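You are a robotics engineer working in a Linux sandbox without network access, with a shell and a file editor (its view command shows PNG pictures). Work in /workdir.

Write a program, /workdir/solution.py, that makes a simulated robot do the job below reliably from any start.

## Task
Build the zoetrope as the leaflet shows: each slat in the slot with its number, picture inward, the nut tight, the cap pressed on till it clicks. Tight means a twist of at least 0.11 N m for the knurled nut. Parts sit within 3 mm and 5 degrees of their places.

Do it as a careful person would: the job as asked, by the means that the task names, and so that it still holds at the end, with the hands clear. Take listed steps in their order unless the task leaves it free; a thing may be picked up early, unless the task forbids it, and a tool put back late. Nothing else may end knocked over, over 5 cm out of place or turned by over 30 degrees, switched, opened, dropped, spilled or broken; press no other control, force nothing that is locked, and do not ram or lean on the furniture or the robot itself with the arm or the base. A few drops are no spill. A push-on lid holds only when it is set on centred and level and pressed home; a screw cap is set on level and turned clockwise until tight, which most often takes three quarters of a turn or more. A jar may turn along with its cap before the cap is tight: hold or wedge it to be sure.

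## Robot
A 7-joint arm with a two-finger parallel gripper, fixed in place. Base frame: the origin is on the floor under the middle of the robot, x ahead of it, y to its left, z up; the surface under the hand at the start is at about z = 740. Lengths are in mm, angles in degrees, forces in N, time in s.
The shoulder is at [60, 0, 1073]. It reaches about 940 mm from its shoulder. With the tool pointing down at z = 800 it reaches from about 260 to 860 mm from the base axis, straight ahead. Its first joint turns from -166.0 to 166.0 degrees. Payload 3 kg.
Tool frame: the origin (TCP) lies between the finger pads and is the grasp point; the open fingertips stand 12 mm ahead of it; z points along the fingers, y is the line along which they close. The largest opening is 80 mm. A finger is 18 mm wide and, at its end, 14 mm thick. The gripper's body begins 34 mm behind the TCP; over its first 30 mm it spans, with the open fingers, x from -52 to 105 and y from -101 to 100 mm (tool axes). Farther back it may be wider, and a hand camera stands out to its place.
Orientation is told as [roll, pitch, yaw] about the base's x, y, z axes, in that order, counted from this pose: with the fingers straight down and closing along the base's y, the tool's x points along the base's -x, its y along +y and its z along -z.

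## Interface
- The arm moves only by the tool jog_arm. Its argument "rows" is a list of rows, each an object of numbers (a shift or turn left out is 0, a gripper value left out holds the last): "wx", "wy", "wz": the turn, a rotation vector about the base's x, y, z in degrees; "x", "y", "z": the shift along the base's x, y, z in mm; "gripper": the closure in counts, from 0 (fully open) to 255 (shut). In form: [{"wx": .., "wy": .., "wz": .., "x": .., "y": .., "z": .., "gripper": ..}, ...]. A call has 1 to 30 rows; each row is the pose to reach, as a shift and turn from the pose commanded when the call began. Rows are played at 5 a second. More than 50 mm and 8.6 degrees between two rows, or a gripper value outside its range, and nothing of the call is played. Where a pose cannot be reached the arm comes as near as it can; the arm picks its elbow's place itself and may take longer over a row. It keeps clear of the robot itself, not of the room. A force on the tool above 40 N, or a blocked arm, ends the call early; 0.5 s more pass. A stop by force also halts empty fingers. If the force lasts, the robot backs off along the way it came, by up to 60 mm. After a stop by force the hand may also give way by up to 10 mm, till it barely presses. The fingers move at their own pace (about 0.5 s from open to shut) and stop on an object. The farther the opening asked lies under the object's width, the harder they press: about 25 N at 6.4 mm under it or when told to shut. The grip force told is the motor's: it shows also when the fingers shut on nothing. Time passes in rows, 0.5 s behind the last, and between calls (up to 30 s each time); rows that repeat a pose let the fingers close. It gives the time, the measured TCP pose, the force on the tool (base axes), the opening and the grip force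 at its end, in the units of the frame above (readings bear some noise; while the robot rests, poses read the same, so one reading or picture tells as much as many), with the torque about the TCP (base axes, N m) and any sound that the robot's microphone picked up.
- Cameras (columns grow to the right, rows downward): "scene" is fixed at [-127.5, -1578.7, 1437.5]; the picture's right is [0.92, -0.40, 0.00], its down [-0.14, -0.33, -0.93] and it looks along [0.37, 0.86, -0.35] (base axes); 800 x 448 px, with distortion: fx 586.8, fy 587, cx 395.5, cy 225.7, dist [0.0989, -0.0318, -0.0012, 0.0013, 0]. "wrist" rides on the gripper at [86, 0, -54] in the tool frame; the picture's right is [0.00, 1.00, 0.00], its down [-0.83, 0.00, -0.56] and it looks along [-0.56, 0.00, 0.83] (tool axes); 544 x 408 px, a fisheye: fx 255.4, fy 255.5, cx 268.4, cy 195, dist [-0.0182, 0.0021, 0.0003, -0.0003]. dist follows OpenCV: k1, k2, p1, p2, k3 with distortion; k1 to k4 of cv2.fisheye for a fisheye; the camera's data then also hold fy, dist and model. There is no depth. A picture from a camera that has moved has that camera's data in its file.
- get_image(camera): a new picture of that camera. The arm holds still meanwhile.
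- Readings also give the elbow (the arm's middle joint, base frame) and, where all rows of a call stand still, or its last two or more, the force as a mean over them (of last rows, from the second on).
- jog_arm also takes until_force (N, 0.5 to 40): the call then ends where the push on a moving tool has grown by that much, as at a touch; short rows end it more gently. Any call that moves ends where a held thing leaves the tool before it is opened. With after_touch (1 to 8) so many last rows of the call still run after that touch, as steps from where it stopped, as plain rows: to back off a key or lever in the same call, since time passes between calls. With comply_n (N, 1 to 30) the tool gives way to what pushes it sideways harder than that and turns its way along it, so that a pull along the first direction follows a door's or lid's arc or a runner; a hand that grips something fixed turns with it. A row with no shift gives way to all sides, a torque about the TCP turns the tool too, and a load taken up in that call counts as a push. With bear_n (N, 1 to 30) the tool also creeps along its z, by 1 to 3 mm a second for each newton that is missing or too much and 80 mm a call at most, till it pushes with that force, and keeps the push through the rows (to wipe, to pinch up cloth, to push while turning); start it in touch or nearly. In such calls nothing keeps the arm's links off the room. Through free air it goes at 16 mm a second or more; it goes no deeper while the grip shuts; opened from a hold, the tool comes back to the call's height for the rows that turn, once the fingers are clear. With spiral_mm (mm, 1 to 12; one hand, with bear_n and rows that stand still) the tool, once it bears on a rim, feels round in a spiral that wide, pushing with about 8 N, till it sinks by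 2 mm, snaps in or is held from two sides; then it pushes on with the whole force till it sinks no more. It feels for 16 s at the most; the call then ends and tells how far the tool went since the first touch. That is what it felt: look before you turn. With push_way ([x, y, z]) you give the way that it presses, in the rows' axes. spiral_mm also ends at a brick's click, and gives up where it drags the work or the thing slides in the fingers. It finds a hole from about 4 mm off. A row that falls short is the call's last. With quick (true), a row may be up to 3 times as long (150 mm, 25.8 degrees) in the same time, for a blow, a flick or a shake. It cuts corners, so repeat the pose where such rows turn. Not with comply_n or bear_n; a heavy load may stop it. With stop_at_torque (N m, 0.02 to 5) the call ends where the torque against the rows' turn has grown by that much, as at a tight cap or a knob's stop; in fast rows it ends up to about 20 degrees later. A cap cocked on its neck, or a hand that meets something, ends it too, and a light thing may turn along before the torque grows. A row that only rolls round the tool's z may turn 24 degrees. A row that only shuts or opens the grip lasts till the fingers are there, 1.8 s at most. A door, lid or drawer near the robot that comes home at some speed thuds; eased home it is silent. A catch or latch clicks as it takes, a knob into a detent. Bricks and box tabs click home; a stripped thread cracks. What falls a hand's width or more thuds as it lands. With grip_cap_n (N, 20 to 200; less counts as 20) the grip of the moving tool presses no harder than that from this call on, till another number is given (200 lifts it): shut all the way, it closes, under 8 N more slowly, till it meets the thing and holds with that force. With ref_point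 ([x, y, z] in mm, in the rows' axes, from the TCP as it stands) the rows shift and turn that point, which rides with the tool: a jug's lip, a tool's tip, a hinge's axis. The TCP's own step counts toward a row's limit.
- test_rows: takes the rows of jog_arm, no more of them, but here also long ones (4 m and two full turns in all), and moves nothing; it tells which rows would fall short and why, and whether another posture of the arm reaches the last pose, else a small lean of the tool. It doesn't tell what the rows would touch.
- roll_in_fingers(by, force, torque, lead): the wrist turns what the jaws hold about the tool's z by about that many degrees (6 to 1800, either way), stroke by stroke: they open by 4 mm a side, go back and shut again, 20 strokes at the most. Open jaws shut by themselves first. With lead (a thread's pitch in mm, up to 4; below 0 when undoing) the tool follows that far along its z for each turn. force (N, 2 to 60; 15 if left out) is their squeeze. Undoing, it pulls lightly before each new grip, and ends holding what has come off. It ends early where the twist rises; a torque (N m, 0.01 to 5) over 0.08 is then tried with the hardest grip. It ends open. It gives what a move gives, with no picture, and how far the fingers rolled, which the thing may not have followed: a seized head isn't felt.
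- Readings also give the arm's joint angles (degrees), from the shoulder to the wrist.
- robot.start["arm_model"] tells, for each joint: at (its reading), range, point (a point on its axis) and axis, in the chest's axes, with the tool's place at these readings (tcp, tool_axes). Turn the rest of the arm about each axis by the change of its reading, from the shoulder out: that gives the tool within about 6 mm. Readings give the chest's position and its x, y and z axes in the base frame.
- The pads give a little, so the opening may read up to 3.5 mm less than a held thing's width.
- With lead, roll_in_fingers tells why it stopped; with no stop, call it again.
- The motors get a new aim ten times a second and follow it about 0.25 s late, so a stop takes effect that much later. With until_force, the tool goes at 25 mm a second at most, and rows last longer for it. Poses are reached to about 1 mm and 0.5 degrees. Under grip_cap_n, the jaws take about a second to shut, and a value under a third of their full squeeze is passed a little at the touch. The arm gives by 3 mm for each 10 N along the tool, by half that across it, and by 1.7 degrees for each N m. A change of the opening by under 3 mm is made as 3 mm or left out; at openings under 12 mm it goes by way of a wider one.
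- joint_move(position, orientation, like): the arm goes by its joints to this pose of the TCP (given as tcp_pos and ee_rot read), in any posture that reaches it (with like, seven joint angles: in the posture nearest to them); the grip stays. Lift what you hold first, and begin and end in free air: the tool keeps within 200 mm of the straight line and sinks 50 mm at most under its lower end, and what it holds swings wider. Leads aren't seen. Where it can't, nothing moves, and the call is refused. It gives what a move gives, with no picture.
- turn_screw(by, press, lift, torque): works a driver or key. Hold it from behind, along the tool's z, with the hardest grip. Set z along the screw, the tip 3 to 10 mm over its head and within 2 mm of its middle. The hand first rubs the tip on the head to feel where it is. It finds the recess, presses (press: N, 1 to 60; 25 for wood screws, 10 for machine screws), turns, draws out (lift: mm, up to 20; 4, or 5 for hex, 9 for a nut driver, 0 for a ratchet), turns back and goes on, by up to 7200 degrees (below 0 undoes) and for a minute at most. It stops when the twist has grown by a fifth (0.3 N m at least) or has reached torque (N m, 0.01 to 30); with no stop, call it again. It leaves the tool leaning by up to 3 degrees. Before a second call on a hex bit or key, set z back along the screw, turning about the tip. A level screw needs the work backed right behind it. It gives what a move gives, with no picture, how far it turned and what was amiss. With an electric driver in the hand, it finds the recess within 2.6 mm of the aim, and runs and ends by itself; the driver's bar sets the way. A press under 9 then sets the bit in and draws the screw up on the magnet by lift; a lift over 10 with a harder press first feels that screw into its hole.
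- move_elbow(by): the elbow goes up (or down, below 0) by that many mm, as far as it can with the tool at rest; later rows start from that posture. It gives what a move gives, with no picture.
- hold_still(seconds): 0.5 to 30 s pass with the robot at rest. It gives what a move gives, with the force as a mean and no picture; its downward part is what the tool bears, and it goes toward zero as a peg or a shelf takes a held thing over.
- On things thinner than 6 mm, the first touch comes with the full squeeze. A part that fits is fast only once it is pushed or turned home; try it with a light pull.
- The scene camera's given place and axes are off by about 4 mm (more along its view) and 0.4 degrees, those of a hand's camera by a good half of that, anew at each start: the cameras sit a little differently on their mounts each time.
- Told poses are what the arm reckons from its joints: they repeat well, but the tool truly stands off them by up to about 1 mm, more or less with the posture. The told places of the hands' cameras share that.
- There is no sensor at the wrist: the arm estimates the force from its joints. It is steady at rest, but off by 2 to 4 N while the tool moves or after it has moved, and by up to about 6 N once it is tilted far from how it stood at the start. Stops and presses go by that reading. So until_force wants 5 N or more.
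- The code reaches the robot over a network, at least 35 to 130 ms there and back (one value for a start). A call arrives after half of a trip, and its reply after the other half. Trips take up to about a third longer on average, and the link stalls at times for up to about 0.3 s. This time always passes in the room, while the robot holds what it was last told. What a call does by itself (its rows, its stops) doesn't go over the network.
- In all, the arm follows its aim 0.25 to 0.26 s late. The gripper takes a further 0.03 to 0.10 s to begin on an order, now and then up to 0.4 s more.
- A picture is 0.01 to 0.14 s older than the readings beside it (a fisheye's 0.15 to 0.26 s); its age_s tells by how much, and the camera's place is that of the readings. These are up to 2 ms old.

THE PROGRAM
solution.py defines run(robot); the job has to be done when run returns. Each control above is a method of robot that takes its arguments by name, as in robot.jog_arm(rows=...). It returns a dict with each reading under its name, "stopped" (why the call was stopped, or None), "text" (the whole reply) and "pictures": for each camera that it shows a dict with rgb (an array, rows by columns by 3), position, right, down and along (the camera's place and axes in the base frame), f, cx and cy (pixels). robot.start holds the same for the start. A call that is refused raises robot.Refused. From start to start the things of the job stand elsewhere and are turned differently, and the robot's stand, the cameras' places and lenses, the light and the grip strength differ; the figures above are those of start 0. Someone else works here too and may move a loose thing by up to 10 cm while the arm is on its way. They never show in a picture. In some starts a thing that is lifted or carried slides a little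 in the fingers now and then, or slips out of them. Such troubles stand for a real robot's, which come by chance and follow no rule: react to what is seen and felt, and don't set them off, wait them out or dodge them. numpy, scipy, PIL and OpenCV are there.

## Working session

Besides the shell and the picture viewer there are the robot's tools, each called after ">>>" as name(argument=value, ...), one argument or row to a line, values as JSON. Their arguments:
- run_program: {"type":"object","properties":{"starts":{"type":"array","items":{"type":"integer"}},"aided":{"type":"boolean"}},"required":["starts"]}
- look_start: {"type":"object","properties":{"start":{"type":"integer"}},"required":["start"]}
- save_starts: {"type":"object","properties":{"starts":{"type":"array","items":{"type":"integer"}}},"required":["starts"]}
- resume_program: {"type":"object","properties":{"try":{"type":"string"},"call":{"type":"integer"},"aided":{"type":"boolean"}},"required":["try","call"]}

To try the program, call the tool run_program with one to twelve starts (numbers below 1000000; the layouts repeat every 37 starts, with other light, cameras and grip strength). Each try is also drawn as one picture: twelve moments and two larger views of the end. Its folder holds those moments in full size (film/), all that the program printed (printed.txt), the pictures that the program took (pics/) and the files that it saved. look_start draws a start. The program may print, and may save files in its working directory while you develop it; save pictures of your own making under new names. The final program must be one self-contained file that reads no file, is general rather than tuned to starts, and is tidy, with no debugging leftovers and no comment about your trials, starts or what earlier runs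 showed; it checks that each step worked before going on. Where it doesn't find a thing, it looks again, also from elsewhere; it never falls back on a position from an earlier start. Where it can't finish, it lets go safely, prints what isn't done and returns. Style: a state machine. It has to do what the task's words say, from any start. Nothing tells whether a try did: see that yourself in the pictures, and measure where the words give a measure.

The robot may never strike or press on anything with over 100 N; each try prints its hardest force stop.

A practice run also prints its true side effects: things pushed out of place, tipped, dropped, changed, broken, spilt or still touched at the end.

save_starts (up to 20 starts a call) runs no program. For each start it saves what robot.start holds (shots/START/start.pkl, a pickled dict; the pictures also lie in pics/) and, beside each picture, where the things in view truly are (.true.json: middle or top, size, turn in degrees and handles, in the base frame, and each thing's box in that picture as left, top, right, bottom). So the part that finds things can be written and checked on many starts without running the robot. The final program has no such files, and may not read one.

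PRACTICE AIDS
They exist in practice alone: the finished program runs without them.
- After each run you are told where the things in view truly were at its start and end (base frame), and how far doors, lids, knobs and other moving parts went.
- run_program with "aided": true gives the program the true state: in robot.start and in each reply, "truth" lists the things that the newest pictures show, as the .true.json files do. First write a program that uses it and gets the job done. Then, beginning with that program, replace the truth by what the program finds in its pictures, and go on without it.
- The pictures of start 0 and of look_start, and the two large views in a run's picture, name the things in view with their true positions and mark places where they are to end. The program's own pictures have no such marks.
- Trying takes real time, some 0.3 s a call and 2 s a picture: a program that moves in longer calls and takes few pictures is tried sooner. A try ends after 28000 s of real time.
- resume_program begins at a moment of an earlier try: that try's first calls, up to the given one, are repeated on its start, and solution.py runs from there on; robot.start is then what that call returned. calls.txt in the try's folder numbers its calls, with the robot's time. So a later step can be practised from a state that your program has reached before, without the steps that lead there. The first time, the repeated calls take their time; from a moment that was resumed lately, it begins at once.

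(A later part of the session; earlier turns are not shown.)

```bash
cd /workdir; cat > dev/lg.sh <<'EOF'
#!/bin/bash
# short view of a run's logs
for d in /workdir/runs/$1_start${2:-*}; do echo "== $(basename $d)"; grep -v '^FETCH\|^SEAT_SLAT\|^THREAD\|^TIGHTEN\|^PRESS\|^SURVEY\|^STRAIGHTEN\|slow SURVEY\|heard: snap\|rose to the torque\|sink 1[78]\.. of 24\|sink [678]\.. of 12\|^RECOVER\|^SEAT_HOOP\|^INSPECT\|   grip ' $d/log.txt | sed 's/; the commanded pose is now the measured one//' | uniq | cut -c1-${3:-170}; done
EOF
chmod +x dev/lg.sh; dev/lg.sh 039
```

```text
== 039_start1
   slow CHOOSE 10
SET_DOWN nut t=216 p=29 c=133
   slow CHOOSE 9
   slow FETCH 10
SHIFT_RACK slat 7 t=549 p=41 c=248
   ! refused 441 joint_move it found no way there; nothing moved {'position': [459.0, 468.0, 1019.0], 'orientation': [0.0, 38.0, 135.0], 'like': [60.0, 20.0, 0.0, 102.0, 
  TROUBLE joint_move was refused: it found no way there; nothing moved
   ! refused 444 joint_move it found no way there; nothing moved {'position': [459.0, 468.0, 1043.0], 'orientation': [0.0, 38.0, 135.0], 'like': [60.0, 19.0, 0.0, 100.0, 
  TROUBLE joint_move was refused: it found no way there; nothing moved
SET_DOWN slat 7 t=823 p=61 c=446
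   ! refused 447 joint_move it found no way there; nothing moved {'position': [459.0, 468.0, 1067.0], 'orientation': [0.0, 38.0, 135.0], 'like': [60.0, 17.0, 0.0, 99.0, -
  TROUBLE joint_move was refused: it found no way there; nothing moved
   ! refused 450 joint_move it found no way there; nothing moved {'position': [459.0, 468.0, 1091.0], 'orientation': [0.0, 38.0, 135.0], 'like': [60.0, 16.0, 0.0, 97.0, -
  TROUBLE joint_move was refused: it found no way there; nothing moved
   ! 452 jog_arm t=830 [213.3, 820.7, 1090.9] 4.9  [] reach
SET_DOWN slat 7 t=830 p=61 c=452
   ! refused 453 joint_move it found no way there; nothing moved {'position': [459.0, 468.0, 1091.0], 'orientation': [0.0, 38.0, 135.0], 'like': [60.0, 16.0, 0.0, 97.0, -
  TROUBLE joint_move was refused: it found no way there; nothing moved
   ! 455 jog_arm t=833 [212.8, 818.6, 1098.1] 4.9  [] reach
   ! refused 456 joint_move it found no way there; nothing moved {'position': [459.0, 468.0, 1098.0], 'orientation': [0.0, 38.0, 135.0], 'like': [60.0, 16.0, 0.0, 96.0, -
  TROUBLE joint_move was refused: it found no way there; nothing moved
   ! 458 jog_arm t=837 [212.1, 817.6, 1105.8] 4.9  [] reach
SET_DOWN slat 7 t=837 p=61 c=458
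   ! refused 459 joint_move it found no way there; nothing moved {'position': [459.0, 468.0, 1106.0], 'orientation': [0.0, 38.0, 135.0], 'like': [60.0, 16.0, 0.0, 95.0, -
  TROUBLE joint_move was refused: it found no way there; nothing moved
   ! 461 jog_arm t=840 [211.8, 815.6, 1112.7] 4.9  [] reach
   ! refused 462 joint_move it found no way there; nothing moved {'position': [459.0, 468.0, 1113.0], 'orientation': [0.0, 38.0, 135.0], 'like': [61.0, 16.0, 0.0, 95.0, -
  TROUBLE joint_move was refused: it found no way there; nothing moved
   ! 464 jog_arm t=843 [211.0, 813.9, 1119.8] 4.9  [] reach
SET_DOWN slat 7 t=843 p=61 c=464
   ! refused 465 joint_move it found no way there; nothing moved {'position': [459.0, 468.0, 1120.0], 'orientation': [0.0, 38.0, 135.0], 'like': [61.0, 16.0, 0.0, 94.0, -
  TROUBLE joint_move was refused: it found no way there; nothing moved
   ! 467 jog_arm t=847 [211.3, 812.4, 1127.3] 4.9  [] reach
   ! refused 468 joint_move it found no way there; nothing moved {'position': [459.0, 468.0, 1127.0], 'orientation': [0.0, 38.0, 135.0], 'like': [61.0, 15.0, 0.0, 93.0, -
  TROUBLE joint_move was refused: it found no way there; nothing moved
   ! 470 jog_arm t=850 [210.8, 810.2, 1134.2] 4.9  [] reach
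SET_DOWN slat 7 t=850 p=61 c=470
   ! refused 471 joint_move it found no way there; nothing moved {'position': [459.0, 468.0, 1134.0], 'orientation': [0.0, 38.0, 135.0], 'like': [61.0, 15.0, 0.0, 92.0, -
  TROUBLE joint_move was refused: it found no way there; nothing moved
   ! 473 jog_arm t=853 [210.4, 808.5, 1140.7] 4.9  [] reach
   ! refused 474 joint_move it found no way there; nothing moved {'position': [459.0, 468.0, 1141.0], 'orientation': [0.0, 38.0, 135.0], 'like': [61.0, 15.0, 0.0, 92.0, -
  TROUBLE joint_move was refused: it found no way there; nothing moved
   ! 476 jog_arm t=857 [209.1, 806.2, 1147.4] 4.9  [] reach
SET_DOWN slat 7 t=857 p=61 c=476
   ! refused 477 joint_move it found no way there; nothing moved {'position': [459.0, 468.0, 1147.0], 'orientation': [0.0, 38.0, 135.0], 'like': [61.0, 15.0, 0.0, 91.0, -
  TROUBLE joint_move was refused: it found no way there; nothing moved
   ! 479 jog_arm t=860 [208.8, 804.4, 1154.3] 4.9  [] reach
   ! refused 480 joint_move it found no way there; nothing moved {'position': [459.0, 468.0, 1154.0], 'orientation': [0.0, 38.0, 135.0], 'like': [61.0, 15.0, -0.0, 90.0, 
  TROUBLE joint_move was refused: it found no way there; nothing moved
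   ! 482 jog_arm t=863 [207.7, 802.6, 1160.6] 4.9  [] reach
SET_DOWN slat 7 t=863 p=61 c=482
   ! refused 483 joint_move it found no way there; nothing moved {'position': [459.0, 468.0, 1161.0], 'orientation': [0.0, 38.0, 135.0], 'like': [61.0, 15.0, -0.0, 89.0, 
  TROUBLE joint_move was refused: it found no way there; nothing moved
   ! 485 jog_arm t=866 [206.8, 801.6, 1163.1] 4.9  [] reach
   ! refused 486 joint_move it found no way there; nothing moved {'position': [459.0, 468.0, 1163.0], 'orientation': [0.0, 38.0, 135.0], 'like': [61.0, 15.0, -0.0, 89.0, 
  TROUBLE joint_move was refused: it found no way there; nothing moved
   ! 488 jog_arm t=870 [207.8, 799.3, 1169.9] 4.9  [] reach
SET_DOWN slat 7 t=870 p=61 c=488
   ! refused 489 joint_move it found no way there; nothing moved {'position': [459.0, 468.0, 1170.0], 'orientation': [0.0, 38.0, 135.0], 'like': [61.0, 15.0, -0.0, 88.0, 
  TROUBLE joint_move was refused: it found no way there; nothing moved
   ! 491 jog_arm t=873 [206.8, 798.6, 1173.0] 4.9  [] reach
   ! refused 492 joint_move it found no way there; nothing moved {'position': [459.0, 468.0, 1173.0], 'orientation': [0.0, 38.0, 135.0], 'like': [61.0, 15.0, -0.0, 88.0, 
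  TROUBLE joint_move was refused: it found no way there; nothing moved
   ! 494 jog_arm t=876 [207.5, 797.4, 1175.6] 4.9  [] reach
SET_DOWN slat 7 t=876 p=61 c=494
   ! refused 495 joint_move it found no way there; nothing moved {'position': [459.0, 468.0, 1176.0], 'orientation': [0.0, 38.0, 135.0], 'like': [61.0, 15.0, -0.0, 87.0, 
  TROUBLE joint_move was refused: it found no way there; nothing moved
   ! 497 jog_arm t=880 [206.4, 795.9, 1183.5] 4.9  [] reach
  TROUBLE joint_move was refused: it found no way there; nothing moved
GIVE_UP slat 7 t=880 p=61 c=497
   ! refused 498 joint_move it found no way there; nothing moved {'position': [459.0, 468.0, 1184.0], 'orientation': [0.0, 38.0, 135.0], 'like': [61.0, 15.0, -0.0, 86.0, 
   ! 499 jog_arm t=881 [206.6, 795.8, 1183.4] 18.8  ['heard: thud, thud'] 
Stopped, as joint_move was refused: it found no way there; nothing moved. Not done: slat 7, slat 8, slat 9, slat 10, slat 11, slat 12, hoop
END calls 500 done 12
== 039_start10
   ! 92 jog_arm t=130 [-36.6, 661.3, 796.2] 0.0 stopped in row 1: the held thing left the tool [] 
  TROUBLE a move ended early: stopped in row 1: the held thing left the tool
SEARCH column t=135 p=23 c=95
  TROUBLE the disk is not where it was
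SEARCH disk t=226 p=33 c=154
   sink 0.5 of 24.0 [295.5 403.4 877.4] [-0.4, -0.2, -0.3]
   sink -0.4 of 24.0 [300.  403.4 877.4] [-0.9, -1.1, 0.0]
   sink -0.1 of 24.0 [296.7 403.4 877.4] [-1.7, 0.1, 0.6]
   sink 0.1 of 24.0 [294.3 403.4 877.4] [0.5, -0.4, 1.3]
   sink 0.4 of 24.0 [295.5 404.6 877.4] [0.4, -0.7, 1.7]
   sink 0.9 of 12.0 [295.1 403.2 877.4] [-0.1, -1.2, 0.4]
   sink 0.0 of 12.0 [299.6 403.2 877.4] [-0.4, -0.9, 0.2]
   sink 0.8 of 12.0 [296.3 403.2 877.4] [-0.4, -0.8, 0.1]
   ! 446 joint_move t=775 [420.4, 351.3, 1050.6] 0.0 the held thing left the tool ['heard: thud'] 
  TROUBLE a swing ended early: the held thing left the tool
SEARCH slat 6 t=780 p=64 c=449
  TROUBLE the slat 6 is not to be found
GIVE_UP slat 6 t=814 p=70 c=470
   SKIP slat 6 [([417.0, 481.0, 742.0], -159.0, 90)]
   leans [ 0.2  0.2  0.5  4.2  4.   nan  0.2  0.2 -0.2 -0.5 -0.8 -1.6] p 90
  TROUBLE the slat 6 is not where it was
SEARCH slat 6 t=1043 p=90 c=641
  TROUBLE the slat 6 is not to be found
GIVE_UP slat 6 t=1078 p=96 c=661
   SKIP slat 6 [([417.0, 481.0, 742.0], -159.0, 90)]
   leans [ 0.2  0.5  0.5  4.2  4.   nan  0.3  0.2  0.  -0.5 -0.8 -1.5] p 98
  TROUBLE the slat 6 is not where it was
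SEARCH slat 6 t=1091 p=98 c=668
  TROUBLE the slat 6 is not to be found
GIVE_UP slat 6 t=1126 p=104 c=688
   SKIP slat 6 [([417.0, 481.0, 742.0], -159.0, 90)]
   leans [ 0.2  0.2  0.2  4.   4.2  nan  0.2  0.  -0.2 -0.8 -0.8 -1.6] p 106
  TROUBLE the slat 6 is not where it was
SEARCH slat 6 t=1139 p=106 c=695
  TROUBLE the slat 6 is not to be found
GIVE_UP slat 6 t=1175 p=112 c=715
Stopped, as the slat 6 is not to be found. Not done: slat 6, hoop
END calls 717 done 17
== 039_start11
   sink 25.4 of 45.5 [458.7 260.2 876.1] [0.1, -0.1, -1.4]
   sink 24.9 of 45.5 [463.2 260.2 876.1] [-3.5, -2.8, 1.5]
   sink 25.4 of 45.5 [459.9 260.2 876.1] [-1.6, -2.0, -0.1]
   sink 25.3 of 45.5 [457.5 260.2 876.1] [0.5, -0.1, -0.8]
   sink 25.1 of 45.5 [458.7 261.4 876.1] [3.8, -1.8, 1.2]
SHIFT_RACK slat 12 t=507 p=40 c=244
   sink 2.4 of 5.5 [369.9 263.7 821.8] [0.4, -2.0, -1.0]
   sink -2.0 of 5.5 [365.4 263.9 821.8] [0.7, 1.0, -0.3]
   sink 2.4 of 5.5 [369.9 263.7 821.8] [1.0, -0.6, 0.5]
   sink 2.6 of 5.5 [419.1 340.1 821.8] [0.3, -2.1, -1.0]
   sink -1.9 of 5.5 [417.1 344.1 821.8] [-1.3, -2.1, 1.2]
  TROUBLE the disk is not where it was
SEARCH disk t=966 p=77 c=589
   HAND slat 12 p 77 off [-0.3 -0.6 -0.2] tilt 45 gap 5.0
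   HAND slat 12 p 78 off [-1.   0.5 -0.3] tilt 45 gap 5.0
   HAND slat 12 p 79 off [-0.8 -0.5  0.7] tilt 45 gap 5.0
   sink 1.9 of 5.5 [530.9 211.2 821.8] [-1.8, -3.0, -1.8]
   sink -2.0 of 5.5 [534.6 208.6 821.8] [-0.4, -2.0, -0.3]
   sink 1.9 of 5.5 [529.9 209.7 821.8] [-0.3, -0.3, -3.3]
   sink -2.2 of 5.5 [531.9 212.6 821.8] [-1.6, -3.1, 0.7]
   sink 2.0 of 5.5 [530.9 211.2 821.8] [0.1, -2.4, -1.8]
   leans [ 0.   3.2  3.4 -4.2 -0.5  2.8  0.5 -4.2 -0.2 -4.5 -4.5 -4.8] p 84
   leans [-0.7 -0.8 -4.3 -0.2 -0.5 -0.5 -0.2 -0.5 -0.4 -0.2  3.  -0.8] p 86
   leans [-0.5 -0.8 -0.3 -0.2 -0.2 -0.5  0.  -0.2 -0.2 -0.2  3.2 -0.8] p 88
   leans [-0.5 -0.8 -0.3 -0.4 -0.5 -0.8 -0.2 -0.2 -0.2 -0.5 -4.8 -0.8] p 90
   leans [-0.8 -0.8 -0.3 -0.2 -0.5 -0.8 -0.2 -0.8 -0.4 -0.2 -1.  -0.8] p 92
   leans [-1.8 -0.8 -0.3 -0.5 -0.8 -0.8 -0.2 -3.2 -1.8 -2.1 -3.7 -2.5] p 97
final [-1.5  0.5  0. ] 0.48707866302741737 0.9248826291079812 [-1.8 -0.8 -0.3 -0.5 -0.8 -0.8 -0.2 -3.2 -1.8 -2.1 -3.7 -2.5]
END calls 779 done 19
== 039_start14
   slow CHOOSE 10
SET_DOWN nut t=206 p=29 c=133
   slow CHOOSE 10
   slow FETCH 12
   ! 530 jog_arm t=908 [239.7, 716.0, 857.3] 0.0 stopped in row 3: the held thing left the tool [] 
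  TROUBLE a move ended early: stopped in row 3: the held thing left the tool
SEARCH slat 11 t=913 p=72 c=533
   leans [-0.1  3.8  3.8  3.5 -0.5 -0.2 -0.5 -0.2 -0.5 -0.5 -0.8 -0.6] p 83
   leans [-0.2 -0.5  3.5  3.5 -0.2 -0.2 -0.5 -0.2 -0.5 -0.2 -0.2 -0.5] p 85
   leans [-0.2 -0.5  3.8 -1.5 -0.2 -0.2 -0.5 -0.2 -0.5 -0.2 -0.5 -0.4] p 87
   leans [-0.1 -0.2 -0.5 -0.2 -0.2 -0.2 -0.4  0.  -0.5 -0.2 -0.2 -0.6] p 89
   leans [-1.1 -0.5 -0.5 -0.8 -0.5 -0.2 -0.5 -0.2 -0.2 -2.5 -2.  -0.4] p 94
final [-0.  -0.9  0.3] 0.3773653522736426 0.8518518518518519 [-1.1 -0.5 -0.5 -0.8 -0.5 -0.2 -0.5 -0.2 -0.2 -2.5 -2.  -0.4]
END calls 701 done 19
== 039_start16
SET_DOWN nut t=191 p=29 c=131
   ! 242 jog_arm t=504 [375.2, -70.2, 883.6] 16.9 stopped in row 2: the force on the tool passed its limit at 42 N (the readings are from after the stop) [] 
  TROUBLE the cap does not click
  TROUBLE the disk is not where it was
SEARCH disk t=512 p=41 c=250
   ! 251 jog_arm t=513 [374.4, -70.2, 969.8] 16.6  ['heard: pop'] 
   HAND slat 8 p 69 off [ 2.7  0.5 -0. ] tilt 0 gap 5.0
   sink -1.5 of 5.5 [286.9 -93.9 822.1] [-1.4, 0.0, 0.1]
   sink -1.9 of 5.5 [282.5 -95.1 822.1] [-1.0, -0.6, 0.8]
   sink -1.2 of 5.5 [286.4 -92.2 822.1] [-1.2, -1.1, 1.7]
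   sink -1.5 of 5.5 [287.3 -95.6 822.1] [-1.5, 0.2, 1.7]
   sink -1.2 of 5.5 [288.3 -93.5 822.1] [-0.9, -0.9, 0.2]
   sink -1.1 of 5.5 [285.4 -94.3 822.1] [-0.2, -0.7, 0.9]
   sink -1.3 of 5.5 [285.9 -90.4 822.1] [-1.3, -1.0, 2.2]
   sink -1.1 of 5.5 [287.8 -97.4 822.1] [-0.6, -0.2, 0.4]
   sink -2.4 of 5.5 [289.8 -93.1 822.1] [-2.9, -1.9, 1.3]
   sink -1.1 of 5.5 [284.  -94.7 822.1] [0.0, -0.8, 1.3]
  TROUBLE the slat 8 does not go in
   HAND slat 8 p 70 off [10.7 -0.   3.2] tilt 2 gap 5.0
   HAND slat 8 p 71 off [11.5  0.1  3.7] tilt 2 gap 5.0
   sink -1.0 of 5.5 [287.1 -93.1 822.1] [-0.4, -0.3, 0.8]
   sink -2.1 of 5.5 [282.7 -94.2 822.1] [-0.8, -1.1, 1.9]
   sink -1.3 of 5.5 [286.6 -91.3 822.1] [-1.7, -0.3, 1.2]
   sink -0.7 of 5.5 [287.6 -94.8 822.1] [-0.9, -1.5, 0.6]
   sink -0.8 of 5.5 [288.6 -92.7 822.1] [-2.2, -1.4, 1.1]
   sink -0.6 of 5.5 [285.6 -93.4 822.1] [-0.8, 0.2, 0.2]
   sink -0.8 of 5.5 [286.2 -89.6 822.1] [-2.1, -1.0, 1.4]
   sink -0.1 of 5.5 [288.  -96.5 822.1] [-1.8, -0.2, 0.1]
   sink -2.4 of 5.5 [290.  -92.3 822.1] [-1.8, -1.0, 0.8]
   sink -0.4 of 5.5 [284.2 -93.8 822.1] [0.6, -0.8, 0.3]
  TROUBLE the slat 8 does not go in
SET_DOWN slat 8 t=924 p=72 c=568
   HAND slat 8 p 72 off [17.2 -0.1  5.2] tilt 5 gap 5.0
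   HAND slat 8 p 73 off [35.6  0.3 -7.1] tilt 35 gap 5.0
  TROUBLE the slat 8 is not where it was
SEARCH slat 8 t=952 p=75 c=589
  TROUBLE the slat 8 is not to be found
GIVE_UP slat 8 t=986 p=81 c=610
   SKIP slat 8 [([614.0, 89.0, 764.0], -2.0, 93), ([614.0, 5.0, 761.0], 173.0, 90)]
  TROUBLE the slat 9 is not where it was
SEARCH slat 9 t=997 p=82 c=615
  TROUBLE the slat 9 is not to be found
GIVE_UP slat 9 t=1035 p=88 c=636
   SKIP slat 9 [([614.0, 89.0, 764.0], -2.0, 93), ([614.0, 5.0, 761.0], 173.0, 90)]
   leans [ 4.  -3.8  4.1  4.2  0.5  0.5  4.2  nan  nan  0.  -0.5 -1.5] p 99
  TROUBLE the slat 8 is not where it was
SEARCH slat 8 t=1159 p=99 c=728
  TROUBLE the slat 8 is not to be found
GIVE_UP slat 8 t=1193 p=105 c=748
   SKIP slat 8 [([614.0, 89.0, 764.0], -2.0, 93), ([614.0, 5.0, 761.0], 173.0, 90)]
   leans [ 4.2 -3.8  4.1  4.2  0.8  0.8  4.5  nan  nan  0.  -0.5 -1.5] p 107
  TROUBLE the slat 8 is not where it was
SEARCH slat 8 t=1206 p=107 c=755
  TROUBLE the slat 8 is not to be found
GIVE_UP slat 8 t=1240 p=113 c=775
Stopped, as the slat 8 is not to be found. Not done: slat 8, hoop
END calls 777 done 17
== 039_start2
   sink 1.5 of 24.0 [480.   49.9 876.4] [0.4, 2.2, -1.2]
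   sink 0.6 of 24.0 [484.5  49.9 876.4] [-0.7, -1.3, 2.6]
   sink 1.1 of 24.0 [481.2  49.9 876.4] [-0.2, -1.6, 0.6]
   sink 9.1 of 24.0 [478.8  49.9 876.4] [0.5, 0.0, 1.4]
   sink 1.4 of 12.0 [480.3  49.9 876.4] [-1.3, 1.8, 0.8]
   sink -0.3 of 12.0 [480.3  54.4 876.4] [-0.9, -0.5, 1.6]
   leans [ 4.   3.8  3.8  3.9  3.8  3.7 -0.2  0.   0.2 -0.2 -0.2 -0.5] p 78
   leans [-0.5 -4.2  3.8 -4.  -0.2 -0.2 -0.5  0.   0.2 -0.4 -0.5 -0.8] p 80
   leans [-0.5  0.  -0.2 -0.2 -0.2 -0.2 -0.2  0.   0.2 -0.4 -0.5 -0.8] p 82
   leans [-1.  -1.  -2.4 -2.4 -0.2 -0.2 -0.5 -0.2  0.1 -2.2 -0.5 -1. ] p 87
final [0.6 0.9 0.4] 0.3087864036962699 0.8909952606635071 [-1.  -1.  -2.4 -2.4 -0.2 -0.2 -0.5 -0.2  0.1 -2.2 -0.5 -1. ]
END calls 684 done 19
== 039_start25
   HAND slat 6 p 57 off [-1.  -0.5 -2.4] tilt 0 gap 4.9
  TROUBLE the disk is not where it was
SEARCH disk t=838 p=70 c=495
   HAND slat 10 p 70 off [-0.7 -0.1 -1.5] tilt 22 gap 4.9
   HAND slat 10 p 71 off [-0.6 -0.  -1.7] tilt 21 gap 4.9
   HAND slat 10 p 72 off [-0.   0.1 -1.3] tilt 22 gap 4.9
   leans [ 4.5  4.5  0.5  4.4  0.5  4.5 -3.5  0.5  0.2 -0.2 -0.1  1.2] p 83
   leans [ 4.2  0.2  0.2  0.1  0.6  0.2  0.5  0.  -0.2 -0.2 -0.2  0. ] p 85
   leans [ 4.   0.2  0.2  0.2  0.5  0.2  0.7  0.2  0.   0.  -0.2 -0.5] p 87
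   leans [ 0.   0.2  0.2  0.2  0.5  0.2  0.5  0.2  0.  -0.2 -0.1 -0.5] p 89
   leans [ 0.   0.   0.2  0.2  0.5  0.2  0.2  0.  -0.2 -0.2 -0.2 -0.5] p 94
final [ 0.7 -0.2  0.3] 0.4744036278319201 0.8767772511848341 [ 0.   0.   0.2  0.2  0.5  0.2  0.2  0.  -0.2 -0.2 -0.2 -0.5]
END calls 690 done 19
== 039_start3
SET_DOWN collar t=202 p=29 c=135
   leans [ 3.8  3.5  3.5  3.5  3.5  3.8 -0.7 -0.5 -0.5 -0.5  3.2 -0.6] p 79
   leans [ 3.6 -0.5 -0.8 -4.2 -0.5 -4.1 -0.7 -0.8 -0.8 -0.5 -0.8 -0.6] p 81
   leans [-4.2 -0.5 -0.5 -0.2 -0.2  0.  -0.4 -0.5 -0.2 -0.5 -1.  -0.5] p 83
   leans [ 0.  -0.5 -0.5 -0.5 -0.5 -0.1 -0.5 -0.5 -0.5 -0.5 -1.  -0.6] p 85
   leans [-0.1 -1.7 -2.2 -2.5 -1.5 -0.1 -0.5 -0.8 -0.5 -0.8 -1.  -0.6] p 90
final [-1.7  0.6  0.2] 0.39380904402497274 0.9140271493212669 [-0.1 -1.7 -2.2 -2.5 -1.5 -0.1 -0.5 -0.8 -0.5 -0.8 -1.  -0.6]
END calls 709 done 19
== 039_start36
SET_DOWN nut t=196 p=29 c=133
   slow SET_DOWN 10
   leans [ 4.  -3.8  4.   4.1  4.1  0.2  0.2  0.   3.8 -0.4 -0.1 -0.2] p 79
   leans [ 0.   0.2  0.   0.2  0.   0.2  0.2  0.2  0.  -0.2 -0.2 -0.2] p 81
   leans [-1.2 -1.8 -1.  -0.4  0.   0.2 -0.2  0.  -0.5 -0.4 -0.2 -2.2] p 86
final [-1.6 -0.7  0.4] 0.1154070019339292 0.897196261682243 [-1.2 -1.8 -1.  -0.4  0.   0.2 -0.2  0.  -0.5 -0.4 -0.2 -2.2]
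END calls 660 done 19
== 039_start5
SET_DOWN nut t=197 p=29 c=134
   leans [ 4.   4.   4.2  4.   4.   4.   0.   0.  -0.2  0.  -0.2 -0.2] p 79
   leans [-0.1 -3.7 -0.2  0.   0.   0.   0.  -0.2  0.   0.  -0.5 -0.4] p 81
   leans [ 0.   2.2  0.   0.   0.  -0.2  0.  -0.2 -0.2  0.  -0.5 -0.3] p 83
   leans [ 0.   0.  -0.2 -0.2  0.  -0.1 -0.2 -0.5 -0.2  0.  -0.8 -0.4] p 85
   leans [-0.1  0.   0.  -0.2 -0.2 -0.7 -1.1 -1.2 -1.8 -0.2 -0.8 -0.4] p 90
final [0.7 0.1 0.6] 0.40201416804001533 0.8815165876777251 [-0.1  0.   0.  -0.2 -0.2 -0.7 -1.1 -1.2 -1.8 -0.2 -0.8 -0.4]
END calls 690 done 19
== 039_start6
SET_DOWN nut t=195 p=29 c=132
  TROUBLE the cap is not where it was
SEARCH cap t=480 p=39 c=222
SHIFT_RACK slat 12 t=534 p=45 c=261
   slow SHIFT_RACK 15
SHIFT_RACK slat 12 t=570 p=46 c=276
   slow SHIFT_RACK 41
   HAND slat 12 p 81 off [  0.6  11.9 120.2] tilt 0 gap 4.8
   HAND slat 12 p 82 off [-33.9  11.8  33.3] tilt 0 gap 4.8
  TROUBLE the disk is not where it was
SEARCH disk t=1029 p=83 c=609
   HAND slat 12 p 83 off [78.3 -7.3 71.9] tilt 4 gap 4.9
   HAND slat 12 p 84 off [79.4 -9.1 62.9] tilt 0 gap 4.9
   HAND slat 12 p 85 off [83.4 -9.4 63. ] tilt 4 gap 4.9
   HAND slat 12 p 86 off [  1.4  11.3 120.2] tilt 0 gap 4.9
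   HAND slat 12 p 87 off [-33.1  11.6  33.1] tilt 0 gap 4.9
   sink -0.4 of 5.5 [478.7 413.  822.1] [0.5, 1.4, 0.4]
   sink -3.1 of 5.5 [479.8 417.4 822.1] [-0.3, 0.1, 1.5]
   sink -0.5 of 5.5 [480.4 412.6 822.1] [0.6, 2.0, 2.0]
   leans [ 1.6  4.2  4.   4.2  1.2  4.  -0.1 -3.8  0.2 -1.   3.5 -0.2] p 90
   leans [ 0.1  0.2  0.  -0.2  0.  -4.   0.2  4.2  0.2 -0.2 -4.2 -0.5] p 92
   leans [ 0.1  0.2  0.   0.   0.   0.   0.2 -0.2  0.  -0.5 -4.5 -0.5] p 94
   leans [ 0.1  0.2  0.   0.   0.2  0.   0.2  0.   0.  -0.2 -4.2 -0.2] p 96
   leans [ 0.   0.2  0.   0.   0.2  0.2  0.2  0.   0.  -0.2  0.8 -0.5] p 98
   leans [-1.2 -3.7 -2.2 -0.8  0.2  0.2  0.2 -0.5  0.2 -0.2 -2.8 -0.5] p 103
final [-1.3 -0.   0.4] 0.21046950763465788 0.9107981220657277 [-1.2 -3.7 -2.2 -0.8  0.2  0.2  0.2 -0.5  0.2 -0.2 -2.8 -0.5]
END calls 791 done 19
== 039_start8
  TROUBLE the disk is not where it was
SEARCH disk t=689 p=58 c=387
   ! 390 jog_arm t=694 [376.0, 417.5, 974.7] 5.1 stopped in row 2: the force on the tool passed its limit at 40 N (the readings are from after the stop) [] 
   leans [ 0.  -3.8  4.2  0.5  4.2  0.  -0.1  3.8 -0.5 -0.5 -0.8 -0.1] p 82
   leans [ 0.   0.2 -0.2  0.  -0.2 -0.1 -0.1  4.  -0.2 -0.5 -0.8 -0.1] p 84
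   leans [ 0.   0.2 -0.5  0.  -0.5 -0.1 -0.2  4.  -0.5 -0.8 -0.8 -0.1] p 86
   leans [ 0.   0.2 -0.2  0.  -0.5 -0.1 -0.1 -0.2 -0.2 -0.5 -0.8 -0.2] p 88
   HAND hoop p 89 off [-5.3 -1.  -0.8] tilt 1 gap 15.0
   HAND hoop p 90 off [ 1.6  0.  -3. ] tilt 1 gap 15.0
   leans [ 0.1  0.2 -2.8  0.2 -0.5 -0.2 -0.5 -1.  -1.  -0.8 -0.8 -0.2] p 93
final [ 1.8 -0.1  0.5] 0.31149947763155056 0.8075117370892019 [ 0.1  0.2 -2.8  0.2 -0.5 -0.2 -0.5 -1.  -1.  -0.8 -0.8 -0.2]
END calls 677 done 19
```

```bash
cd /workdir; wc -l src/* dev/*.py; cat build.sh; ls runs | tail -20
```

```text
   195 src/10_head.py
   270 src/15_kit.py
    82 src/20_view.py
   155 src/30_arm.py
    80 src/40_calib.py
    93 src/50_edges.py
   151 src/60_spot.py
    91 src/70_bench.py
   119 src/75_pilot.py
   235 src/78_scout.py
   123 src/80_plan.py
    94 src/85_hand.py
   392 src/90_job.py
    32 dev/base.py
    74 dev/cal.py
    10 dev/e1.py
    38 dev/e2.py
    33 dev/e3.py
    17 dev/m1.py
    13 dev/m2.py
    19 dev/m3.py
    27 dev/mos.py
    44 dev/off.py
    62 dev/old_edges.py
    13 dev/pm.py
   111 dev/rec.py
  2080 dev/sol.py
    14 dev/t1.py
    36 dev/t10.py
    22 dev/t11.py
    18 dev/t12.py
    16 dev/t13.py
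    22 dev/t2.py
    12 dev/t3.py
    11 dev/t4.py
    17 dev/t5.py
    22 dev/t6.py
     9 dev/t7.py
     9 dev/t8.py
    12 dev/t9.py
    15 dev/truths.py
    37 dev/vu.py
    32 dev/x1.py
    27 dev/x10.py
    10 dev/x11.py
    49 dev/x12.py
    45 dev/x13.py
    80 dev/x14.py
    75 dev/x15.py
    35 dev/x15h.py
    37 dev/x16.py
    23 dev/x2.py
    38 dev/x3.py
    45 dev/x4.py
    24 dev/x4r.py
    15 dev/x5.py
    14 dev/x6.py
    16 dev/x7.py
    33 dev/x8.py
    46 dev/x9.py
    34 dev/xlib.py
     7 dev/y1.py
    37 dev/y2.py
    12 dev/y3.py
    29 dev/y4.py
  5688 total
#!/bin/bash
# usage: build.sh [extra dev file...]  -> solution.py
cd /workdir; cat src/*.py "$@" > solution.py; cat src/*.py > dev/sol.py
036_start5
036_start7
036_start8
037_start6
038_start0
038_start21
038_start4
038_start9
039_start1
039_start10
039_start11
039_start14
039_start16
039_start2
039_start25
039_start3
039_start36
039_start5
039_start6
039_start8
```

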